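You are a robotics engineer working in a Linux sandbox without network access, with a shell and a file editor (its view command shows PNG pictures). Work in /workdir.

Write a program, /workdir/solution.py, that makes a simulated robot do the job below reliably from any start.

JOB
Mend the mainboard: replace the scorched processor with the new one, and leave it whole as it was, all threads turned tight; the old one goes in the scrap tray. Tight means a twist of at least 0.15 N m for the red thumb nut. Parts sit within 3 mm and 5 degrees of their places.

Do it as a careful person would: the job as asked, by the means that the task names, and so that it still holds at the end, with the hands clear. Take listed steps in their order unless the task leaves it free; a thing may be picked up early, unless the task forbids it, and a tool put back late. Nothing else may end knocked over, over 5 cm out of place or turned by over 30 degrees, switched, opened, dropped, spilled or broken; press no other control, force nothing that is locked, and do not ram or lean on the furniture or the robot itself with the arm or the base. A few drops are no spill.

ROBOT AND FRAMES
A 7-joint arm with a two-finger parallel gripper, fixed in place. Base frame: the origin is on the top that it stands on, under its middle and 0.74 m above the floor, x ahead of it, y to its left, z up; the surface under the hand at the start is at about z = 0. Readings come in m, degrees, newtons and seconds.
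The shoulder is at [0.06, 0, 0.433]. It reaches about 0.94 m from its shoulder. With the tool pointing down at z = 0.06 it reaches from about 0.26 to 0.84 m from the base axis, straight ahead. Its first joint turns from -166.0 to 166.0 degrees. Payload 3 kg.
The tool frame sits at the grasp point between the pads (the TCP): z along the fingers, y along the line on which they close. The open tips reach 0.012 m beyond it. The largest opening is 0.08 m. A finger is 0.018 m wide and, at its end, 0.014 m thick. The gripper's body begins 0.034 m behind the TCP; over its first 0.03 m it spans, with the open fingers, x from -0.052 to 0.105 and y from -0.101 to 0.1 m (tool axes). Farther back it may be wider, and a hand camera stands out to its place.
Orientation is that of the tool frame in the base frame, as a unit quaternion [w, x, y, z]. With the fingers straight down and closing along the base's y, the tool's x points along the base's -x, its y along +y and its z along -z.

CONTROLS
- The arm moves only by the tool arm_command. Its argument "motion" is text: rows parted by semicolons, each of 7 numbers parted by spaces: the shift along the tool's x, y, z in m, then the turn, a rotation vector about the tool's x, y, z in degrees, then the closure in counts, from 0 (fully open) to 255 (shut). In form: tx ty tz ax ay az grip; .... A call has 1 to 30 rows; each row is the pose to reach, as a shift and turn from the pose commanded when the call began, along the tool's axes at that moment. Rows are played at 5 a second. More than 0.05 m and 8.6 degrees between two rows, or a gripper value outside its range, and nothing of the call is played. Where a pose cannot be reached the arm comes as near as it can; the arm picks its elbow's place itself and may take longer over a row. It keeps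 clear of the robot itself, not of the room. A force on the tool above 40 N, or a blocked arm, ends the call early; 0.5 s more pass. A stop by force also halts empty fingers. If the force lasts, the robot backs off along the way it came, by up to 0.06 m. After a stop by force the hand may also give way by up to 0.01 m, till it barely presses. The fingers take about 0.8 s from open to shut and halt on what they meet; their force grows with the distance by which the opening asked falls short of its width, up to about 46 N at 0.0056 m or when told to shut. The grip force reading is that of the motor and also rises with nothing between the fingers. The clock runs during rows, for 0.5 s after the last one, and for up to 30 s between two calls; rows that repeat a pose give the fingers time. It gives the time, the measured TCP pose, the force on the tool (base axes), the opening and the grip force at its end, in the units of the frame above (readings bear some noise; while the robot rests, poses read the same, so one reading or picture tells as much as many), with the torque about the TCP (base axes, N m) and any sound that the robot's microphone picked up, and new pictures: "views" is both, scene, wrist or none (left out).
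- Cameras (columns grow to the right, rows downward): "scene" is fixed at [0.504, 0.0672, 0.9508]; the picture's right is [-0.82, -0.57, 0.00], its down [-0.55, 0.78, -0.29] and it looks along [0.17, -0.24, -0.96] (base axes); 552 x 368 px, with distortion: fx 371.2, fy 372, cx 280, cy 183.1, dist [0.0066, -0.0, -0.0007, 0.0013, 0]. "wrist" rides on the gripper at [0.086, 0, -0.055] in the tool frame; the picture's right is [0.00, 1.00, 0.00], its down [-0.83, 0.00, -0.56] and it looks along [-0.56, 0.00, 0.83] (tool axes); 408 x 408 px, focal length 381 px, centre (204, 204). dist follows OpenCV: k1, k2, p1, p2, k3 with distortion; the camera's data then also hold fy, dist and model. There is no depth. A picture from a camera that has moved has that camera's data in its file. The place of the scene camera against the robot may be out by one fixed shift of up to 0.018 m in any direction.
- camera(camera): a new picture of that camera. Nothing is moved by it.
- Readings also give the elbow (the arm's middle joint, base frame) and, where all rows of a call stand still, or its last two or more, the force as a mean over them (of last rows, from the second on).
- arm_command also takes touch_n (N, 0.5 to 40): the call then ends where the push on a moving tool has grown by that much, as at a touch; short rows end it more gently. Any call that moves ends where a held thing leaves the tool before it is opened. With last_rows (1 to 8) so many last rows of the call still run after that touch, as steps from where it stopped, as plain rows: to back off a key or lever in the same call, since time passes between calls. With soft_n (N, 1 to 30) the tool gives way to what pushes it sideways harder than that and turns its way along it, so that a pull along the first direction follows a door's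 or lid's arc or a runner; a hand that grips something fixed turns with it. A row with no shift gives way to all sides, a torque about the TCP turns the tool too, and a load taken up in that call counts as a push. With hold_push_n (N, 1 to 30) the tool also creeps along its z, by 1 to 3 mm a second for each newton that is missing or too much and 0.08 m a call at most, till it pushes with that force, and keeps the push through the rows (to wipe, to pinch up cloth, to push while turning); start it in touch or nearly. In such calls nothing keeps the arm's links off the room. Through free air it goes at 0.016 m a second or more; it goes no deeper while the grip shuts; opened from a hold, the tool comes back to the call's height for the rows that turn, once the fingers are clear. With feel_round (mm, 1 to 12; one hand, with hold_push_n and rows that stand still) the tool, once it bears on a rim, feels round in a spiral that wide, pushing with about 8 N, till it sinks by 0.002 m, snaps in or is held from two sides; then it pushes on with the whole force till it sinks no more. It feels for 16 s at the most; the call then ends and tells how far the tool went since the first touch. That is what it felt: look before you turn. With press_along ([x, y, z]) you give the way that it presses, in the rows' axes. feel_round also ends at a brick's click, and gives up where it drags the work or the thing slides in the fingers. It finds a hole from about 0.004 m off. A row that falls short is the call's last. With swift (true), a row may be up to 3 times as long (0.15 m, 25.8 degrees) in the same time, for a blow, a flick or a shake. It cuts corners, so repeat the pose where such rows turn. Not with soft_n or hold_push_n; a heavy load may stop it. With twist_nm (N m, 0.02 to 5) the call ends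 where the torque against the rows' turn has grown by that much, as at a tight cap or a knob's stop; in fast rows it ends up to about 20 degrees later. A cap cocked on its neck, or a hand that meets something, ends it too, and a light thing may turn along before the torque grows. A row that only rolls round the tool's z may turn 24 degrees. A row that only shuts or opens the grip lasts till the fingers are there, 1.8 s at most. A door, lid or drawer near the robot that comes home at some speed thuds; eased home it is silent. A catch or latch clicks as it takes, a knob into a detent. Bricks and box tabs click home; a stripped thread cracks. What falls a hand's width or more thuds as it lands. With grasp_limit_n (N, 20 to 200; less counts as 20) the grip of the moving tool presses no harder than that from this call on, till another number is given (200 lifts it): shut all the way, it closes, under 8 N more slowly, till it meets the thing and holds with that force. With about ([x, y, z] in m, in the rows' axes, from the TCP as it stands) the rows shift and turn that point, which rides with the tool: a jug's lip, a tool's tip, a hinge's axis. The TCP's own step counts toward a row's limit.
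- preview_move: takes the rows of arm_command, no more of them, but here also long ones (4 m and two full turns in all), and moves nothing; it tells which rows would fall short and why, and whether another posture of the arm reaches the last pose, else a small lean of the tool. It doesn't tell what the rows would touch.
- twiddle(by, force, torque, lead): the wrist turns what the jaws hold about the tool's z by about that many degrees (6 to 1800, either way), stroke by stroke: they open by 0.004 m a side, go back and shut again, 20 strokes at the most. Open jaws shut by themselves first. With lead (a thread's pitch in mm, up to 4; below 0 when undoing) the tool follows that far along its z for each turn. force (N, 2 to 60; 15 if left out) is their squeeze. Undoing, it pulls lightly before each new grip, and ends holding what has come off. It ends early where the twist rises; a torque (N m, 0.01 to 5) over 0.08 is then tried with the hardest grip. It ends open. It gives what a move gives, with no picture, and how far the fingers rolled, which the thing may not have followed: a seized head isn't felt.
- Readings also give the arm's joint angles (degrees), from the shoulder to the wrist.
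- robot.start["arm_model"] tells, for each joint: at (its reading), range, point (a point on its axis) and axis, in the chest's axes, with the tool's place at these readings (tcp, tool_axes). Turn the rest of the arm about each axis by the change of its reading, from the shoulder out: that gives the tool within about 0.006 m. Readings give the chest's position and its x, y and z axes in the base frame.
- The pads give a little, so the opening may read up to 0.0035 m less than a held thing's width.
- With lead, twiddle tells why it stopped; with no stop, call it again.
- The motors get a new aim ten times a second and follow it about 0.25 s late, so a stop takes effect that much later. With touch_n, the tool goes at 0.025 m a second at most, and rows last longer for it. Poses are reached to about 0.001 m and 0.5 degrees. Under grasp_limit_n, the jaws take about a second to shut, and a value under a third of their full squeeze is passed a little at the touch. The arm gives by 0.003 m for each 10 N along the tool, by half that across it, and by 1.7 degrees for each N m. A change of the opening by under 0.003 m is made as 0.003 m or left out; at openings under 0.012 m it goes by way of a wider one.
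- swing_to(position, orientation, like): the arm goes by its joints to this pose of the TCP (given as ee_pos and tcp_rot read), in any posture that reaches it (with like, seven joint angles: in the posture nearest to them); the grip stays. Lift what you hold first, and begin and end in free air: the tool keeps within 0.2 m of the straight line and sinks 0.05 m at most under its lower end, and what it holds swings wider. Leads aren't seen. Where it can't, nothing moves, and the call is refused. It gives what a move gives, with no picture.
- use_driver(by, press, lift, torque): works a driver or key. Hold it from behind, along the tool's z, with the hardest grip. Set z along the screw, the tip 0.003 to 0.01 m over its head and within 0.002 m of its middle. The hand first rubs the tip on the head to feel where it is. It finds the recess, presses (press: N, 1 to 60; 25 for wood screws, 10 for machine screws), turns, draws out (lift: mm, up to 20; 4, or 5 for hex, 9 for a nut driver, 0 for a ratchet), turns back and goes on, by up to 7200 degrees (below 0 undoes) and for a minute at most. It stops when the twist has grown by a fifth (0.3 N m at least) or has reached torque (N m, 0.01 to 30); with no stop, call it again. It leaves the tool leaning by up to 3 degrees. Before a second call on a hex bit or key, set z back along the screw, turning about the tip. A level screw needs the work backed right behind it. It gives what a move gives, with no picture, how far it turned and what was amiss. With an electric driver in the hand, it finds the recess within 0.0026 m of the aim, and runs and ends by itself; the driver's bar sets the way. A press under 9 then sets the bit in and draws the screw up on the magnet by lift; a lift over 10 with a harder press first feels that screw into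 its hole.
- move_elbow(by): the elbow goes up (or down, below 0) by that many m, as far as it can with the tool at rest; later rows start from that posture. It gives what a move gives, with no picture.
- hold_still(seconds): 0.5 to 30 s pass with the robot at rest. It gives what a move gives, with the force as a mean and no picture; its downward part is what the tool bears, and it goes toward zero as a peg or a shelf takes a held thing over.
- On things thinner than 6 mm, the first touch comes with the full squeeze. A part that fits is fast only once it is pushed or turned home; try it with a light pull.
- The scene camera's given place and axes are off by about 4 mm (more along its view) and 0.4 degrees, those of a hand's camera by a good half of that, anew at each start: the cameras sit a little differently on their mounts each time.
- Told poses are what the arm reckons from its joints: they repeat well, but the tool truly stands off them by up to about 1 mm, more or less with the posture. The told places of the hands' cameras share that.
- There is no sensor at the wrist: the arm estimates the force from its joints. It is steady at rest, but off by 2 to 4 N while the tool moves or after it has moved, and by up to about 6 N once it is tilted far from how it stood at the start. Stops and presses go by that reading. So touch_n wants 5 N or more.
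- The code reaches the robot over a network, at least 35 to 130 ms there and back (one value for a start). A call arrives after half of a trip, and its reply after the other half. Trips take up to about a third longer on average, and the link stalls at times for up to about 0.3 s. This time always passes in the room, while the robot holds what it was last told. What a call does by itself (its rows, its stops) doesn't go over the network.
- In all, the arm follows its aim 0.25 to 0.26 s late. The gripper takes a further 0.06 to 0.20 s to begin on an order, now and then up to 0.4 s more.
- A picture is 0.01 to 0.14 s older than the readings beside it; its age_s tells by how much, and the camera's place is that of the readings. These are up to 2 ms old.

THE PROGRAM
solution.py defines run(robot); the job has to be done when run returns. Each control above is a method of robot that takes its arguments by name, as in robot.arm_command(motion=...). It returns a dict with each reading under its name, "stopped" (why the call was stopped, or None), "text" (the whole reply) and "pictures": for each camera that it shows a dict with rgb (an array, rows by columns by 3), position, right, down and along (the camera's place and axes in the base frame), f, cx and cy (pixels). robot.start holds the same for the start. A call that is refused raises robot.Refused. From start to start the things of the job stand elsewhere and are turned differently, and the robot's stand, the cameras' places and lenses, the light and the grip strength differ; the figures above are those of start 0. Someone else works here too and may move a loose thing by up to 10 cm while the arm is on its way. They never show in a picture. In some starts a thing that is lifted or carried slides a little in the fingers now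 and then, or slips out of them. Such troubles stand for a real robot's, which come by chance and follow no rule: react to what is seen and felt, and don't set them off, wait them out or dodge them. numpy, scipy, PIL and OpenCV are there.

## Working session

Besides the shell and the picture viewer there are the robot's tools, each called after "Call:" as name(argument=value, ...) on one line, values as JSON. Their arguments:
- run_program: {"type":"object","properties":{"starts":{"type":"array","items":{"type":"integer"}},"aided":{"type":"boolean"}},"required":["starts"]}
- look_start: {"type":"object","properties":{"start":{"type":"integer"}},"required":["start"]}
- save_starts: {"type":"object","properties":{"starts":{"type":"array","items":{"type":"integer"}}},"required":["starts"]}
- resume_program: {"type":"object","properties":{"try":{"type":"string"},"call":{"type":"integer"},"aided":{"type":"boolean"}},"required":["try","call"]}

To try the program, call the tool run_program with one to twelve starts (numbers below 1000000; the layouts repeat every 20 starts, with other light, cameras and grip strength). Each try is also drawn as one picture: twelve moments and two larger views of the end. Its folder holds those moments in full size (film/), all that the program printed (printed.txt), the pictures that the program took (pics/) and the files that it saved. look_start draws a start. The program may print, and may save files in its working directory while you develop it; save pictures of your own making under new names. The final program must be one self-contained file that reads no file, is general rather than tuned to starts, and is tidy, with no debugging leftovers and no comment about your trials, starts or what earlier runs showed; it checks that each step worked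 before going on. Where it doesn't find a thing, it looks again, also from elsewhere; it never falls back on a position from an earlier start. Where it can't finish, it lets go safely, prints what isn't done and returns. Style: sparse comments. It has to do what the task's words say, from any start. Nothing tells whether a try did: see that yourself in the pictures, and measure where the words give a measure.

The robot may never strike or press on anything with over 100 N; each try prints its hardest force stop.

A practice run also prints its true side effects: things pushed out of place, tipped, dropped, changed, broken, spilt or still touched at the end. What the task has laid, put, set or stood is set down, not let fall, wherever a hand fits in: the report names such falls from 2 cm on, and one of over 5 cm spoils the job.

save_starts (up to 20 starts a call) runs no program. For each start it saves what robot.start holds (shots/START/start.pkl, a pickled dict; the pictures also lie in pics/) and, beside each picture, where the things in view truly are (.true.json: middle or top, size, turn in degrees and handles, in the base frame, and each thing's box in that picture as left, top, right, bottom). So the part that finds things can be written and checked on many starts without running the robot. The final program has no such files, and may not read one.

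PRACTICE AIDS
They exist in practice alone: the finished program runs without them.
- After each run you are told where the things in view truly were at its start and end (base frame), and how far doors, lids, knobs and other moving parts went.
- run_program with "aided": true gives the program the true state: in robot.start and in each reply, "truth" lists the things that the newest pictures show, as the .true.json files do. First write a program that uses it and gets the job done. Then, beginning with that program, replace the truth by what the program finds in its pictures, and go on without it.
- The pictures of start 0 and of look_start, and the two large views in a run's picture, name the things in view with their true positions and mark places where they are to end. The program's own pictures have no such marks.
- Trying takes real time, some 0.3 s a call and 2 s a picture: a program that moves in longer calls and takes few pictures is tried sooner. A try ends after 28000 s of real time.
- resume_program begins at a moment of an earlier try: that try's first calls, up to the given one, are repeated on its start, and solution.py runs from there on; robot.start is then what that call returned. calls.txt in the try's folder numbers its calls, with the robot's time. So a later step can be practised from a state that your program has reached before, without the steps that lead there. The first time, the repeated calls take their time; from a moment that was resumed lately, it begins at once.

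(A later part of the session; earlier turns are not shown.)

```bash
cd /workdir; d=$(ls -d runs/*_start377 | tail -1); echo $d; grep -v "  fit " $d/log.txt | cut -c1-330 | head -64
```

```text
runs/054_start377
## [-33.8, 51.6, -11.8, 94.3, 15.8, 35.9, 17.4] {'at': [25.71, -2.13, 1.33, 139.45, 0.08, 42.73, 26.97], 'range': [[-164.0, 164.0], [-99.0, 99.0], [-164.0, 164.0], [6.0, 174.0], [-164.0, 164.0], [-33.0, 179.0], [-209.0, 119.0]], 'point': [[0.06, 0.0, 0.0], [0.06, 0.0, 0.0], [0.0494, -0.0051, 0.3158], [0.1228, 0.0324, 0.3189], [0
==== STEP 0 at call 1
## Done: restore
==== STEP 0 at call 1
2 t557 get_hold_of>pick>locate>measure>travel {'touch_n': 12} [ 535.7 -470.5   96.2] y-71.0 tl0.1 F[-1.6, 3.5, 1.0] Tz0.01 w36.0/0.0 q3,7 -12,17 
      q [-33.7, 51.1, -11.8, 94.9, 15.7, 35.8, 17.0] elbow [0.297, -0.1791, 0.5691] None
3 PIC wrist get_hold_of>pick>locate>measure>view
4 t559 get_hold_of>pick>close_on>jaws  [ 535.7 -470.4   96. ] y-71.0 tl0.2 F[-1.0, 2.6, -1.0] Tz-0.03 w49.8/0.1 q3,7 -12,17 
      q [-33.8, 51.0, -11.7, 95.2, 15.8, 35.3, 16.9] elbow [0.297, -0.1791, 0.5691] None
5 t564 get_hold_of>pick>close_on>travel {'touch_n': 12} [ 538.5 -440.3   64.5] y53.1 tl30.9 F[-0.5, 0.0, 1.0] Tz-0.05 w49.8/0.1 q3,7 -12,-57 
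      q [-27.2, 54.7, -11.7, 95.0, -36.1, 38.0, -57.1] elbow [0.3229, -0.1539, 0.5501] None
6 t567 get_hold_of>pick>close_on>travel {'touch_n': 12} [ 540.4 -427.5   50.7] y108.6 tl45.0 F[-1.9, 0.6, -0.3] Tz-0.2 w49.8/0.1 q3,7 -33,-4 
      q [-11.0, 61.2, -33.0, 95.7, -125.8, 6.2, -4.4] elbow [0.356, -0.1029, 0.5249] None
7 t570 get_hold_of>pick>close_on>feel {'touch_n': 7} [ 548.7 -451.6   24.4] y108.7 tl45.0 F[1.8, 0.3, 0.7] Tz-0.32 w49.8/0.0 q3,7 -32,-7 
      q [-14.6, 67.2, -32.5, 87.9, -122.7, 4.7, -6.9] elbow [0.357, -0.123, 0.4909] None
8 t573 get_hold_of>pick>close_on>feel {'touch_n': 5} [ 551.7 -460.5   15.8] y108.7 tl45.0 F[-0.2, 1.9, 1.7] Tz-0.22 w49.8/0.1 q3,7 -33,-8 
      q [-15.7, 69.5, -32.7, 84.8, -120.8, 3.9, -8.4] elbow [0.356, -0.1301, 0.4789] None
9 t574 get_hold_of>pick>take>grasp {'grasp_limit_n': 30} [ 551.8 -460.5   15.9] y108.7 tl45.0 F[-0.4, 1.8, 1.7] Tz-0.21 w38.7/26.9 q3,7 -33,-8 
      q [-15.7, 69.5, -32.7, 84.8, -120.9, 3.9, -8.4] elbow [0.356, -0.1301, 0.4789] None
10 t576 get_hold_of>pick>take>rise {'touch_n': 12} [ 551.5 -460.7   37. ] y108.7 tl45.0 F[-0.3, 1.5, -0.5] Tz-0.21 w38.7/27.3 q3,7 -34,-9 
      q [-14.8, 66.7, -33.7, 87.2, -121.1, 3.1, -9.0] elbow [0.3548, -0.125, 0.4953] None
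11 t581 get_hold_of>stand_up>over_board>travel {'touch_n': 12} [ 580.4 -401.9   64.3] y101.7 tl28.4 F[-0.1, 2.3, 0.3] Tz-0.22 w38.7/27.0 q3,7 -40,43 
      q [-10.3, 77.0, -39.5, 61.2, -154.8, -33.0, 42.6] elbow [0.368, -0.1089, 0.4419] None
12 t582 get_hold_of>stand_up>over_board>travel  [ 581.5 -400.1   64.9] y101.7 tl27.9 F[0.0, 1.0, 0.6] Tz-0.09 w38.7/27.3 q3,7 -34,47 out of reach, approached as far as the arm can: row 1 (row 1: joint 5, 6 at its end (1 is at the shoulder); short by 0.022 m and 6.0 degrees)
      q [-12.3, 75.5, -34.4, 60.7, -162.8, -32.5, 47.4] elbow [0.366, -0.114, 0.446] None
## Mishap: a pose was out of reach
13 t585 get_hold_of>stand_up>over_board>travel {'touch_n': 12} [ 589.  -384.7   72.6] y159.3 tl23.2 F[-2.1, 3.1, -0.3] Tz-0.1 w38.7/27.3 q3,7 -4,-41 
      q [-39.0, 64.0, -3.9, 70.4, -153.7, -25.9, -41.1] elbow [0.305, -0.2058, 0.498] None
14 t586 get_hold_of>stand_up>over_board>travel  [ 590.2 -378.4   73.3] y176.0 tl22.1 F[-0.3, 2.8, 0.8] Tz-0.15 w38.7/27.0 q3,7 6,-52 out of reach, approached as far as the arm can: row 3 (row 3: joint 5, 6 at its end (1 is at the shoulder); short by 0.002 m and 6.0 degrees)
      q [-45.2, 68.3, 5.6, 62.8, -163.5, -33.0, -52.5] elbow [0.2938, -0.2241, 0.474] None
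## Mishap: a pose was out of reach
15 t588 get_hold_of>stand_up>over_board>travel  [ 597.3 -361.1   81.5] y157.2 tl18.1 F[-0.7, 1.7, -1.5] Tz-0.1 w38.7/26.7 q3,7 -9,-28 out of reach, approached as far as the arm can: row 6 (row 6: joint 5, 6 at its end (1 is at the shoulder); short by 0.007 m and 6.0 degrees)
      q [-32.0, 65.5, -8.8, 65.7, -158.6, -32.9, -28.0] elbow [0.326, -0.1811, 0.49] None
## Mishap: a pose was out of reach
16 t589 get_hold_of>stand_up>over_board>travel  [ 598.5 -357.7   82.8] y154.2 tl17.6 F[-0.4, 2.4, 0.0] Tz-0.09 w38.7/27.3 q3,7 -8,-21 out of reach, approached as far as the arm can: row 3 (row 3: joint 5, 6 at its end (1 is at the shoulder); short by 0.004 m and 3.0 degrees)
      q [-31.6, 65.3, -7.6, 65.5, -162.8, -33.0, -21.1] elbow [0.3279, -0.178, 0.4909] None
## Mishap: a pose was out of reach
17 t590 get_hold_of>stand_up>over_board>travel  [ 597.5 -356.2   84.3] y153.4 tl17.6 F[-0.5, 2.2, -0.1] Tz-0.12 w38.7/27.5 q3,7 -8,-20 out of reach, approached as far as the arm can: row 3 (row 3: joint 5, 6 at its end (1 is at the shoulder); short by 0.005 m and 5.0 degrees)
      q [-31.0, 64.7, -8.2, 66.4, -162.5, -32.7, -20.1] elbow [0.3289, -0.175, 0.4939] None
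## Mishap: a pose was out of reach
18 t591 get_hold_of>stand_up>over_board>travel  [ 598.  -355.3   85.9] y152.1 tl17.6 F[-0.5, 3.4, -0.1] Tz-0.13 w38.7/27.0 q3,7 -9,-19 out of reach, approached as far as the arm can: row 3 (row 3: joint 5, 6 at its end (1 is at the shoulder); short by 0.005 m and 5.0 degrees)
      q [-30.3, 64.5, -8.9, 66.6, -162.2, -32.7, -18.7] elbow [0.33, -0.173, 0.495] None
## Mishap: a pose was out of reach
19 t593 get_hold_of>stand_up>over_board>travel  [ 597.1 -355.2   87. ] y151.1 tl17.5 F[-0.9, 2.1, -1.2] Tz-0.07 w38.7/27.4 q3,7 -9,-18 out of reach, approached as far as the arm can: row 3 (row 3: joint 5, 6 at its end (1 is at the shoulder); short by 0.006 m and 6.0 degrees)
      q [-30.0, 64.2, -9.4, 67.2, -161.9, -32.6, -17.8] elbow [0.3301, -0.171, 0.497] None
## Mishap: a pose was out of reach
20 t594 get_hold_of>stand_up>over_board>travel  [ 597.8 -354.3   87.7] y150.7 tl17.5 F[1.1, 2.8, -0.1] Tz-0.21 w38.7/27.1 q3,7 -10,-17 out of reach, approached as far as the arm can: row 3 (row 3: joint 5, 6 at its end (1 is at the shoulder); short by 0.006 m and 6.0 degrees)
      q [-29.6, 64.1, -9.7, 67.3, -161.8, -32.6, -17.2] elbow [0.331, -0.17, 0.4979] None
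## Mishap: a pose was out of reach
21 t595 get_hold_of>stand_up>over_board>travel  [ 597.  -352.8   89. ] y149.7 tl17.5 F[0.3, 1.6, -0.9] Tz-0.06 w38.7/26.9 q3,7 -10,-16 out of reach, approached as far as the arm can: row 3 (row 3: joint 5, 6 at its end (1 is at the shoulder); short by 0.006 m and 6.0 degrees)
      q [-29.0, 63.6, -10.3, 68.0, -161.5, -32.3, -16.1] elbow [0.3323, -0.168, 0.5011] None
## Mishap: a pose was out of reach
22 t596 get_hold_of>stand_up>over_board>travel  [ 597.4 -352.3   90.4] y148.8 tl17.2 F[-0.7, 2.8, -1.4] Tz-0.24 w38.7/27.4 q3,7 -11,-15 out of reach, approached as far as the arm can: row 3 (row 3: joint 5, 6 at its end (1 is at the shoulder); short by 0.005 m and 5.0 degrees)
      q [-28.4, 63.8, -11.0, 67.6, -161.2, -33.0, -15.0] elbow [0.3331, -0.166, 0.5001] None
## Mishap: a pose was out of reach
23 t598 get_hold_of>stand_up>over_board>travel  [ 597.5 -351.7   91.3] y148.2 tl17.2 F[-2.5, 2.6, 0.0] Tz-0.19 w38.7/27.6 q3,7 -11,-14 out of reach, approached as far as the arm can: row 3 (row 3: joint 5, 6 at its end (1 is at the shoulder); short by 0.005 m and 5.0 degrees)
      q [-28.1, 63.6, -11.4, 67.8, -161.1, -33.0, -14.4] elbow [0.334, -0.165, 0.5011] None
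## Mishap: a pose was out of reach
24 t599 get_hold_of>stand_up>over_board>travel  [ 596.6 -351.3   92.2] y147.3 tl17.3 F[-1.5, 3.9, -0.8] Tz-0.08 w38.7/26.5 q3,7 -12,-13 out of reach, approached as far as the arm can: row 3 (row 3: joint 5, 6 at its end (1 is at the shoulder); short by 0.005 m and 5.0 degrees)
      q [-27.6, 63.3, -11.9, 68.4, -160.8, -32.8, -13.4] elbow [0.3341, -0.1631, 0.503] None
## Mishap: a pose was out of reach
## Stopped: it went wrong too often. Not done: exp
==== STEP 1 at call 24
25 t600 withdraw>park>set_down>travel  [ 597.  -351.6   92.8] y145.2 tl17.2 F[-0.7, 2.5, -1.1] Tz-0.08 w38.7/27.1 q3,7 -13,-11 out of reach, approached as far as the arm can: row 3 (row 3: joint 5, 6 at its end (1 is at the shoulder); short by 0.003 m and 5.0 degrees)
```

```bash
cd /workdir; ls; ls src dev | head -100; cat src/g_arm.py
```

```text
dev
pics
runs
shots
solution.py
src
src_v1
src_v10
src_v11
src_v12
src_v2
src_v3
src_v4
src_v5
src_v6
src_v7
src_v8
src_v9
start0
summ.py
dev:
S.py
S3.py
S5.py
V.py
after.sh
base.py
bb.py
build.sh
crop.py
data.py
drops.py
e30.py
e31.py
e32.py
e33.py
e34.py
e35.py
e36.py
e37.py
e38.py
e39.py
e40.py
e41.py
e42.py
e43.py
e44.py
e45.py
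e50.py
ed.py
final_032.py
final_034.py
final_047.py
final_052.py
fitboard.py
fitparts.py
gg.py
last.sh
leaf.png
lg.sh
m334.png
m334b.png
m336.png
m355.png
m377.png
m377b.png
mont.py
moved.py
mslide.png
off.py
poses.py
pv.py
s2.sh
seated2.py
seated_034.png
seated_052.png
seated_sheet.py
sum.sh
t1.py
t10.py
t11.py
t12.py
t13.py
t14.py
t15.py
t16.py
t17.py
t18.py
t2.py
t20.py
t21.py
t22.py
t23.py
t24.py
t25.py
t26.py
t27.py
t28.py
t29.py
t3.py
t30.py
t31.py
t32.py
t33.py
t34.py
t35.py
t36.py
t37.py
t38.py
t39.py
t4.py
t40.py
t41.py
t42.py
t5.py
t50.py
t51.py
t52.py
t6.py
t7.py
# ---------------------------------------------------------------- the arm

class Mishap(Exception):
    """A step went wrong, and may be tried again."""


class Stuck(Exception):
    """The job cannot go on."""


class Arm:
    """The robot's controls, by way of poses in the base frame.

    The tool follows its aim in jerks of almost a millimetre, so moves start from the
    aim, which is kept as a running mean of the readings.
    """

    def __init__(self, robot):
        self.robot, self.reading = robot, robot.start
        self.aim, self.aim_readings = self.pose, 1
        self.camera = self.pose.inv() @ View(robot.start['pictures']['wrist']).told
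        self.mount = np.zeros(6)
        self.closure = self.counts(self.width)
        self.held_width, self.knocks = None, 0

    @staticmethod
    def counts(width):
        return int(np.clip(round(255 * (1 - width / 80)), 0, 255))

    @property
    def pose(self):
        w, x, y, z = self.reading['tcp_rot']
        return Pose(np.array(self.reading['ee_pos']) / MM, Rotation.from_quat([x, y, z, w]).as_matrix())

    @property
    def width(self):
        return self.reading['width'] / MM

    @property
    def yaw(self):
        """The hand's yaw, counted on past a half turn as the wrist joint is."""
        rough = bearing(self.aim.p) - self.reading['joint angles'][6]
        return rough + wrap(self.aim.yaw - rough)

    def view(self, camera='wrist'):
        picture = self.robot.camera(camera=camera)['pictures'][camera]
        return View(picture, self.mount, self.camera, self.width) if camera == 'wrist' else View(picture)

    def update_aim(self, end):
        if self.reading['stopped']:
            way = unit(end.p - self.aim.p)
            end = end.shifted(way * ((self.pose.p - end.p) @ way))
        error = end.step_to(self.pose)
        self.aim_readings = 1 if np.abs(error).max() > 2.5 else min(self.aim_readings + 1, 6)
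        self.aim = end.nudged(error / self.aim_readings)

    def play(self, path, **options):
        rows = (self.aim.step_to(pose) * [MM, MM, MM, 1, 1, 1] for pose in path)
        motion = '; '.join(' '.join(f'{v:.5f}' for v in row) + f' {self.closure}' for row in rows)
        self.reading = self.robot.arm_command(motion=motion, **options)
        self.update_aim(path[-1])
        stopped = self.reading['stopped']
        if self.held_width and self.width < self.held_width - 4:
            self.held_width = None
            raise Mishap('the part slipped out of the fingers')
        if 'out of reach' in self.reading['text']:
            raise Mishap('a pose was out of reach')
        if stopped and 'touch_n' not in options:
            self.knocks += 1
            raise Stuck('the arm keeps meeting something') if self.knocks > 2 else Mishap(stopped)
        return stopped

    def follow(self, path, **options):
        """Lead the tool through these poses; tell whether a touch ended it."""
        return any(self.play(path[first:first + 22], **options) for first in range(0, len(path), 22))

    def route(self, target, stride):
        """A straight way to a pose, turning the way that the wrist has room for."""
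        turn = wrap(target.yaw - self.yaw)
        if abs(turn) > 5:
            turn = bearing(target.p) + WRIST_MIDDLE + wrist_turn(target.p, target.yaw) - self.yaw
        return straight(self.aim, target, stride, turn)

    def go(self, target, stride=40.0, **options):
        return self.follow(self.route(target, stride), **options)

    def rise(self, by, stride=20.0, **options):
        return self.go(self.aim.raised(by), stride, **options)

    def raise_elbow(self):
        """Turns of the hand let the elbow sink to one side, from where it may swing round."""
        if abs(self.reading['joint angles'][2]) > 20:
            self.reading = self.robot.move_elbow(by=0.2)

    def untangle(self):
        if abs(self.reading['joint angles'][2]) > 75:
            self.go(self.aim.at_height(300))
            self.reading = self.robot.swing_to(position=self.reading['ee_pos'],
                                               orientation=self.reading['tcp_rot'],
                                               like=[bearing(self.aim.p), 20, 0, 120, 0, 40, -45])
            self.aim, self.aim_readings = self.pose, 1

    def feel(self, target, beyond=0.0):
        """Feel the way straight to a pose; tell how far short of it a touch ended it, if one did."""
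        way, touch = unit(target.p - self.aim.p), None
        if (target.p - self.aim.p) @ way > 16 and self.go(target.shifted(-13 * way), 4, touch_n=7):
            touch = (target.p - self.pose.p) @ way
        for _ in range(5):
            if not self.go(target.shifted(beyond * way), 1, touch_n=5):
                return None
            earlier, touch = touch, (target.p - self.pose.p) @ way
            if touch < 0.7 or (earlier is not None and earlier - touch < 0.5):
                break
        return touch

    def jaws(self, width):
        self.held_width = None
        if self.closure != self.counts(width) or abs(self.width - width) > 3:
            self.closure = self.counts(width)
            self.play([self.aim])

    def grasp(self, squeeze):
        self.closure = 255
        self.play([self.aim], grasp_limit_n=squeeze)
        self.held_width = self.width if self.width > 2 else None

    def twiddle(self, angle, lead, squeeze):
        """Turn a nut along its thread; tell why that ended early, and how far the fingers rolled."""
        options = dict(lead=lead, torque=0.08) if angle > 0 else dict(lead=-lead)
        self.held_width = None
        self.reading = self.robot.twiddle(by=float(angle), force=squeeze, **options)
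        self.aim, self.aim_readings = self.pose, 1
        self.closure = 255 if self.reading['gripper_force'] > 5 else self.counts(self.width)
        return self.reading['stopped'], self.reading['fingers rolled']

    def wring(self, opening, way=1):
        """One stroke, clockwise or back, with the hardest grip; tell the twist that letting go releases."""
        self.grasp(200)
        self.play([self.aim.turned(way * angle) for angle in (12, 24, 36, 46, 52, 56, 60)])
        wound = self.reading['torque'][2]
        self.jaws(opening)
        twist = way * (wound - self.reading['torque'][2])
        self.play([self.aim.turned(way * angle) for angle in (-20, -40, -60)])
        return twist
```

```bash
cd /workdir; cat src/i_job.py
```

```text
# ---------------------------------------------------------------- the job

LEAD, TIGHT = 0.8, 0.15
WHOLE_THREAD, SNUG = 6 * 360, 45  # degrees that a nut has left to turn
PITCH_RANGE = (-28, 54)


def fallen(part, pose):
    return part.model is NUT and pose.tilt > 25


def ways_to_hold(part):
    """Poses of the tool in a part's frame; some only serve to get it out of a tight spot."""
    pose, hold = part.pose, part.hold
    if pose.tilt > (170 if part.model is NUT else 90):
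        for turn in range(0, 360, max(part.model.period, 30)):
            yield Way(flat((0, 0, part.model.top - 12), turn), hold, 0)
    elif fallen(part, pose):
        head, middle = pose([NUT_HEAD, (0, 0, ENDWISE_HOLD.height)])
        for turn, pitch, roll in product((0, 180), range(-20, 41, 10), range(-12, 13, 6)):
            tool = hand(head, bearing(pose.p - head) + turn, pitch) @ Pose((0, 0, -6))
            yield Way(flat((0, 0, 0), roll) @ pose.inv() @ tool, hold, 0.1 * abs(pitch) + 0.4 * abs(roll))
        for turn, pitch in product((-90, 90), range(-45, 46, 15)) if abs(pose.tilt - 90) < 15 else ():
            tool = hand(middle, bearing(pose.p - head) + turn, pitch) @ Pose((0, 0, -6))
            yield Way(pose.inv() @ tool, ENDWISE_HOLD, 30 + 0.05 * abs(pitch))
    else:
        for rank, turn in enumerate(hold.turns):
            yield Way(hand((0, 0, hold.height), turn), hold, 0.15 * rank)
        if part.model is not NUT and part.astray:
            for turn, pitch, slide in product(range(0, 360, 90), range(-15, 46, 15), range(-16, 17, 4)):
                tool = flat((0, 0, hold.height), turn) @ hand((slide, 0, 0), 0, pitch)
                yield Way(tool, hold, 40 + abs(slide) + 0.3 * abs(pitch))


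def likeness(tool, other):
    """1 for the same grip, falling to 0 as place, closing line and slant differ."""
    closing, slant = np.linalg.norm(np.cross(tool.R.T[1:], other.R.T[1:]), axis=1)
    return np.exp(-(np.linalg.norm(tool.p - other.p) / 12) ** 2 - (closing / 0.5) ** 2 - (slant / 0.8) ** 2)


class Job(Bench):
    def __init__(self, arm):
        super().__init__(arm)
        self.spots, self.tight_heights, self.to_turn, self.blamed_grips = {}, {}, {}, {}

    def plan_parking(self, part):
        """Look for bare bench for a part, leaving room for the cooler."""
        self.ground = Ground(next(self.wide_views(self.board.pose.p)), self.board.pose)
        if part is not self.cooler and self.cooler.mounted:
            self.choose_spot(self.cooler)
        self.spots[part] = self.choose_spot(part)

    def choose_spot(self, part, skew=0):
        studs = [self.board.pose(nut.seat.p) for nut in self.nuts if part in self.nuts and nut is not part]
        spot = self.ground.spot(part, flat(self.board.pose(part.seat.p), self.board.pose.yaw), studs, skew)
        if spot is None:
            raise Stuck(f'there is no room on the bench for the {part.name}')
        self.ground.claim(part, spot)
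        return spot

    def way_to_hold(self, part, destination=None):
        """The way that leaves room for the hand, and for the wrist both here and at the destination."""
        def cost(way):
            tool = part.pose @ way.tool
            points = tool(underside(way.hold.opening))
            crowding = sum(max(0, (skyline(obstacles, points, margin) - points[:, 2]).max()) for margin in (1, 4))
            strain = max(abs(wrist_turn(at.p, (at @ way.tool).yaw)) for at in (part.pose, destination or part.pose))
            stretch = apart(tool(WRIST), 0)
            distrust = sum(blame * likeness(tool, failed) for failed, blame in self.blamed_grips.items())
            return (5 * (max(strain, WRIST_PLAY) + max(stretch, FARTHEST) + round(crowding)) + way.drawback
                    + self.ground.danger(points) + distrust)

        obstacles = self.obstacles(part)
        return min(ways_to_hold(part), key=cost)

    def close_on(self, part, tool, hold):
        """Bring the open fingers down round a part."""
        self.arm.jaws(hold.opening)
        above = tool @ Pose((0, 0, -50))
        if abs(wrap(above.yaw - self.arm.yaw)) > 5 or apart(above.p, self.arm.aim.p) > 4:
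            self.travel(above)
        else:
            self.arm.go(above, 10)
        touch = self.arm.feel(tool)
        if touch is not None and touch > hold.slack:
            self.arm.go(above, 10)
            raise Mishap(f'the hand met something beside the {part.name}')
        if touch is not None:
            self.arm.rise(0.4)

    def take(self, part, hold):
        self.arm.grasp(hold.squeeze)
        if not hold.widths[0] < self.arm.width < hold.widths[1]:
            self.arm.jaws(hold.opening)
            raise Mishap(f'the fingers did not get the {part.name}')
        self.load, self.grip = part, self.arm.pose.inv() @ part.pose
        self.grip.p[1] -= self.grip((0, 0, hold.height))[1]
        was_mounted, part.mounted, start = part.mounted, False, self.arm.aim
        if self.arm.rise(max(self.free_height([start]) - start.p[2], 15), 2.5, touch_n=12):
            self.arm.go(start, 2.5, touch_n=12)
            self.release()
            part.mounted = was_mounted
            raise Mishap(f'the {part.name} does not come free')
        if was_mounted:
            self.watch_load(self.arm.view())

    def pick(self, part, destination=None):
        """A grip that fails is shunned next time, though a level part that slips gets a second try."""
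        def tool():
            return self.way_to_hold(part, destination).tool

        self.arm.jaws(part.hold.opening)
        if part.mounted:
            self.seated(part, self.over_board((part.seat @ tool()).raised(55)))
        if not part.mounted:
            self.locate(part, lambda pose: (pose @ tool()).yaw)
        if part is self.new and part.pose.tilt > 90:
            raise Stuck(f'the {part.name} lies face down')
        way = self.way_to_hold(part, destination)
        grip = part.pose @ way.tool
        self.blamed_grips[grip], part.astray = 150, not part.mounted
        self.close_on(part, grip, way.hold)
        if part.pose.tilt < 5:
            self.blamed_grips[grip] = 25
        self.take(part, way.hold)
        self.blamed_grips.clear()
        part.astray = False

    def get_hold_of(self, part, destination=None):
        """Have a part in the fingers, and a nut upright there."""
        for _ in range(4):
            if self.load is not part:
                self.park()
                self.pick(part, destination)
            if not fallen(part, hand((0, 0, 0)) @ self.grip):
                return
            self.stand_up(part)
        raise Stuck(f'the {part.name} could not be stood up')

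    def crosswise(self, turn):
        """The hand's turn against the board: this one, or the opposite where the wrist needs it."""
        return handy_yaw(self.board.pose.p, self.board.pose.yaw + turn) - self.board.pose.yaw

    def stand_up(self, nut):
        """Stand a fallen nut on the cooler, where the hand has room to lean."""
        self.seated(self.cooler, self.over_board(hand((0, 0, 110), self.crosswise(90))))
        top, yaw = self.cooler.pose(COOLER.middle), self.board.pose.yaw + self.crosswise(90)
        middle = np.mean(PITCH_RANGE)
        pitch = middle + wrap(np.degrees(np.arctan2(self.grip.R[0, 2], -self.grip.R[2, 2])) - middle)
        if self.arm.width > ENDWISE_HOLD.widths[0] - 3:
            yaw, nut.lost = self.board.pose.yaw + self.crosswise(0), True
        elif not PITCH_RANGE[0] < pitch < PITCH_RANGE[1]:
            self.take_anew(nut, flat(top, yaw), pitch)
        self.set_down(self.resting(top, yaw))
        self.release()

    def take_anew(self, nut, top, pitch):
        """Lay a nut along the fins and swing the fingers round its head; at that pitch it would stand."""
        lean, regrip = (-NUT_LEAN, PITCH_RANGE[0]) if pitch > 0 else (NUT_LEAN, PITCH_RANGE[1])
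        lying = top.raised(9.1) @ Pose(R=rot('y', lean)) @ self.upright((0, 0, -14), 0)
        rim = flat(lying((0, 0, NUT.top)), top.yaw).at_height(top.p[2])
        shortfall = np.clip(pitch + lean, *PITCH_RANGE) - (pitch + lean)
        self.set_down(rim @ Pose(R=rot('y', shortfall)) @ rim.inv() @ lying)
        self.release(opening=26, lift=0)
        nut.pose, head = lying, lying(NUT_HEAD) + (0, 0, 2.5)
        swing = straight(Pose(head, self.arm.aim.R), hand(head, top.yaw, regrip), 10)
        self.arm.follow([pose @ Pose((0, 0, -4)) for pose in swing], touch_n=10)
        self.take(nut, NUT_HOLD)

    def upright(self, point, yaw):
        """The load's pose when it stands at that point with the hand at that yaw."""
        return flat(point, yaw - self.grip.inv().yaw)

    def resting(self, point, yaw):
        """Upright if the hand can lean so far; else the load rests there the way it is held."""
        held = hand((0, 0, 0), yaw) @ self.grip
        if held.tilt < PITCH_RANGE[1] + 6:
            return self.upright(point, yaw)
        hull = held(self.load.model.hull)
        return held.shifted(point - np.r_[hull.mean(0)[:2], hull[:, 2].min()])

    def set_down(self, place):
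        """Lower the load till it is felt to rest on a surface."""
        self.travel((place @ self.grip.inv()).raised(max(43 - place.p[2], 25)))
        self.watch_load(self.arm.view())
        tool = place @ self.grip.inv()
        hover = tool.at_height(self.arm.aim.p[2])
        self.arm.go(hover)
        touch = self.arm.feel(tool, beyond=8)
        if touch is None or touch > 10:
            self.arm.go(hover)
            raise Mishap(f'the {self.load.name} found no footing where it was to be set down')
        self.load.pose = Pose(self.pose_of(self.load).p, place.R).at_height(place.p[2])

    def release(self, opening=None, lift=35):
        part, self.load = self.load, None
        self.arm.jaws(opening or max(part.hold.opening, self.arm.width + 8))
        if lift:
            self.arm.rise(lift, 10)

    def park(self):
        part = self.load
        if not part:
            return
        if apart(self.ground.centre, self.board.pose.p) > 15:
            self.plan_parking(part)
        skew = 90 * round(self.skew() / 90)
        if skew or part not in self.spots:
            self.spots[part] = self.choose_spot(part, skew)
        try:
            self.set_down(self.resting(self.spots[part].p, self.spots[part].yaw + skew))
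        except Mishap:
            if self.arm.held_width:
                self.ground.give_up(part)
                del self.spots[part]
            raise
        self.release()

    def skew(self):
        """By how much the hand is turned from a grip with which the load can go on the board."""
        board = self.board.pose
        skews = [wrap(self.grip.inv().yaw - turn) for turn in self.load.hold.turns
                 if abs(wrist_turn(board.p, board.yaw + turn)) < WRIST_PLAY + 10]
        return 0 if self.load.model is NUT else min(skews, key=abs)

    def held_squarely(self):
        way = self.grip.inv()
        return way.tilt > 172 and abs(self.skew()) < 20 and apart(way.p, 0) < 3

    def insert(self, seat, entry):
        """Lower the load into its seat on the board; it begins to enter that much higher."""
        part = self.load
        for shift in [(0, 0, 0)] + sorted(product((0, -0.9, 0.9), (0, -0.9, 0.9), (0,)), key=np.linalg.norm):
            if not self.held_squarely():
                break
            self.watch_load(self.over_board((seat @ self.grip.inv()).raised(entry + 24)))
            tool = (self.board.pose @ seat @ self.grip.inv()).shifted(shift)
            self.arm.go(tool.raised(entry + 10), 5)
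            touch = self.arm.feel(tool, beyond=5)
            if touch is not None and touch < 2:
                part.pose, part.mounted = self.board.pose @ seat, True
                return self.release()
            self.arm.rise(12, 3)
        self.park()
        raise Mishap(f'the {part.name} needs a new grip')

    def confirm_seated(self, part):
        if not self.seated(part, self.over_board(part.seat @ hand((0, 0, 75), self.crosswise(-90)))):
            raise Mishap(f'the {part.name} does not sit right')

    def gauge(self, nut):
        """Look at a nut on its stud; tell how many degrees it is short of where it first sat."""
        self.arm.jaws(NUT_HOLD.opening)
        view = self.over_board(hand(nut.seat.raised(90).p, bearing(nut.pose.p) + 30 - self.board.pose.yaw))
        match = best(track([view], NUT, self.board.pose @ nut.seat.raised(up), (0.1, 0.1, 3, 0, 0, 0),
                           self.boxes(nut), 6) for up in (0, 3, 6))
        if match.score < LIKELY:
            nut.mounted, nut.lost = False, True
            raise Mishap(f'the {nut.name} is not on its stud')
        height = match.pose.p[2] - self.board.pose.p[2]
        nut.pose = self.board.pose @ nut.seat.at_height(height)
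        return 360 * (height - self.tight_heights.setdefault(nut, height)) / LEAD

    def engage(self, nut, shift=(0, 0, 0)):
        """Bring the open fingers round the head of a nut that has just been gauged."""
        tool = hand(nut.pose.raised(32.5).p + shift, bearing(nut.pose.p) + 30)
        self.close_on(nut, tool.at_height(max(tool.p[2], self.board.pose.p[2] + 68.3)), NUT_HOLD)

    def remove_nut(self, nut):
        if nut not in self.spots:
            self.plan_parking(nut)
        for tries in range(8):
            if not nut.mounted:
                break
            stubborn = self.gauge(nut) < 360 and tries > 0
            self.engage(nut)
            hang = self.arm.pose.p[2] - nut.pose.p[2]
            self.arm.twiddle(-1800, LEAD, 60 if stubborn else 25)
            if self.arm.closure == 255 and self.arm.pose.p[2] - hang > NUT_PERCH:
                nut.pose = flat(self.arm.pose.raised(-hang).p, self.arm.yaw)
                self.take(nut, NUT_HOLD)
        else:
            raise Stuck(f'the {nut.name} does not come off')
        self.get_hold_of(nut)
        self.park()

    def remove_cooler(self):
        if self.cooler.mounted:
            self.plan_parking(self.cooler)
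        self.get_hold_of(self.cooler)
        self.park()

    def over_tray(self, pose):
        return handy_yaw(pose.p, wrap(pose.yaw + 90, 180))

    def in_tray(self):
        self.locate(self.tray, self.over_tray)
        if self.old.mounted or self.load is self.old:
            return False
        self.locate(self.old, lambda pose: self.over_tray(self.tray.pose))
        hull = (self.tray.pose.inv() @ self.old.pose)(CHIP.hull)
        return (np.abs(hull[:, :2]) < (44, 36.5)).all() and hull[:, 2].min() < TRAY_FLOOR + 4

    def scrap_old(self):
        for _ in range(3):
            if self.in_tray():
                return
            self.get_hold_of(self.old)
            self.locate(self.tray, self.over_tray)
            floor = self.tray.pose.raised(TRAY_FLOOR)
            self.set_down(self.resting(floor.p, self.over_tray(floor)))
            self.release()
        raise Mishap('the scorched processor does not lie in the tray')

    def fit(self, part, entry):
        if not part.mounted:
            self.get_hold_of(part, self.board.pose)
            self.insert(part.seat, entry)
        self.confirm_seated(part)

    def fit_nut(self, nut):
        if not nut.mounted:
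            self.get_hold_of(nut)
            if not self.cooler.mounted:
                self.fit(self.cooler, 12)
                self.get_hold_of(nut)
            turn = bearing(self.board.pose.p) + 30 - self.board.pose.yaw
            self.to_turn[nut] = WHOLE_THREAD
            self.insert(self.upright(nut.seat.at_height(NUT_PERCH).p, turn), 5)
        self.run_down(nut)

    def run_down(self, nut):
        """Turn a nut till it is snug, so that tightening the other one cannot cock the cooler.

        The count of turns is finer than the picture, which overrules it only when they disagree.
        Each grip drags the board a little, so it is aimed toward where the board belongs.
        """
        for tries in range(8):
            miscount = self.gauge(nut) - self.to_turn[nut]
            self.to_turn[nut] += miscount if abs(miscount) > 170 else 0.15 * miscount
            angle = self.to_turn[nut] - SNUG
            if abs(angle) < 25:
                return
            if tries == 2 and angle > WHOLE_THREAD - 360:
                nut.mounted = False
                raise Mishap(f'the {nut.name} does not catch its thread')
            creep = self.board.pose(nut.seat.p) - self.home(nut.seat.p)
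            self.engage(nut, (0, 0, 4) - np.clip(2 * creep, -1, 1))
            stopped, rolled = self.arm.twiddle(min(angle, 1800), LEAD, 20)
            self.to_turn[nut] -= rolled
            if stopped and abs(rolled) < 30 and angle < 360:
                return
        if self.to_turn[nut] > 360:
            raise Stuck(f'the {nut.name} does not run down its stud')

    def nip_up(self, nut):
        """Turn a nut on till it has given way in two strokes or borne the full twist in two; tell if it bore it."""
        self.to_turn[nut] = self.gauge(nut)
        if self.to_turn[nut] > 360:
            self.run_down(nut)
            return False
        self.engage(nut)
        firm = []
        while max(firm.count(True), firm.count(False)) < 2:
            firm.append(self.arm.wring(NUT_HOLD.opening - 7) >= TIGHT)
        return firm[-1]

    def nip_up_both(self):
        """Take the nuts in turn, the higher one first, till each has been found tight twice."""
        for nut in self.nuts:
            if not nut.mounted:
                self.fit_nut(nut)
        found = dict.fromkeys(self.nuts, 0)
        for nut in sorted(self.nuts, key=self.gauge, reverse=True) * 20:
            if found[nut] < 2:
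                found[nut] += self.nip_up(nut)
        if min(found.values()) < 2:
            raise Stuck('the full twist was not felt at both nuts')

    def ease_off_both(self):
        """The higher nut gives way first, and takes the strain off the other."""
        for nut in sorted(self.nuts, key=self.to_turn.get, reverse=True):
            self.to_turn[nut] = self.gauge(nut)
            self.engage(nut)
            for _ in range(3):
                self.to_turn[nut] += 60 * (self.arm.wring(NUT_HOLD.opening - 7, -1) < TIGHT)
        for nut in self.nuts:
            self.run_down(nut)

    def board_shifted(self):
        return apart(self.board.pose.p, self.home.p) > 20 or abs(wrap(self.board.pose.yaw - self.home.yaw)) > 15

    def draw_board_home(self):
        """Slide the board back to where it stood, by its cooler."""
        tool = self.cooler.seat @ self.way_to_hold(self.cooler, self.home).tool
        self.arm.jaws(COOLER_HOLD.opening)
        self.over_board(tool.raised(55))
        self.close_on(self.cooler, self.board.pose @ tool, COOLER_HOLD)
        self.arm.grasp(COOLER_HOLD.squeeze)
        self.arm.rise(1.5)
        self.arm.go((self.home @ tool).at_height(self.arm.aim.p[2]), 3, touch_n=20)
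        self.arm.rise(-1.5)
        self.arm.jaws(COOLER_HOLD.opening)
        drawn = self.arm.aim @ tool.inv()
        self.set_board(flat(drawn.p, drawn.yaw).at_height(self.home.p[2]))
        self.over_board(tool.raised(55))

    def tighten(self):
        """Nuts that end deeper than they first sat have drawn the cooler down askew, and are eased off."""
        for _ in range(4):
            if self.board_shifted():
                self.draw_board_home()
        for again in (False, True, True):
            if again:
                self.ease_off_both()
            self.nip_up_both()
            self.to_turn = {nut: self.gauge(nut) for nut in self.nuts}
            if sum(self.to_turn.values()) > -210:
                return
        raise Stuck('the nuts are tight, but sit deeper than they did')

    def inspect(self):
        self.scrap_old()
        self.confirm_seated(self.cooler)
        if self.board_shifted():
            raise Stuck('the mainboard no longer stands where it did')

    def steps(self):
        first, second = self.nuts
        return [('find the mainboard', self.survey),
                ('take off the first nut', lambda: self.remove_nut(first)),
                ('take off the second nut', lambda: self.remove_nut(second)),
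                ('lift off the cooler', self.remove_cooler),
                ('put the scorched processor in the scrap tray', self.scrap_old),
                ('seat the new processor', lambda: self.fit(self.new, 5.5)),
                ('put the cooler back', lambda: self.fit(self.cooler, 12)),
                ('screw on the first nut', lambda: self.fit_nut(first)),
                ('screw on the second nut', lambda: self.fit_nut(second)),
                ('tighten both nuts', self.tighten),
                ('look the work over', self.inspect)]

    def recover(self):
        """Take note of a lost load, and get the arm ready to go on."""
        if self.load and not self.arm.held_width:
            part, self.load = self.load, None
            part.pose, part.lost = self.arm.pose @ self.grip, True
        if not self.load and self.arm.closure == 255:
            self.arm.jaws(max(self.arm.width + 8, NUT_HOLD.opening))
        self.arm.untangle()

    def attempt(self, step, tries=12):
        for _ in range(tries):
            try:
                self.recover()
                return step()
            except (Mishap, self.arm.robot.Refused) as mishap:
                print('Mishap:', mishap)
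        raise Stuck('it went wrong too often')

    def let_go(self):
        """Lower whatever is still held till it rests on something, and open the fingers."""
        if self.load:
            self.arm.feel(self.arm.aim.at_height(10))
            self.release()

    def clear_hand(self):
        self.arm.rise(max(250 - self.arm.aim.p[2], 10))

    def withdraw(self):
        for action in (self.park, self.let_go, self.clear_hand):
            with suppress(Stuck):
                self.attempt(action, tries=2)


def run(robot):
    job = Job(Arm(robot))
    steps = job.steps()
    try:
        while steps:
            job.attempt(steps[0][1])
            print('Done:', steps.pop(0)[0])
    except (Stuck, ValueError, cv2.error) as reason:
        print(f'Stopped: {reason}. Not done:', '; '.join(name for name, _ in steps))
    finally:
        job.withdraw()
```

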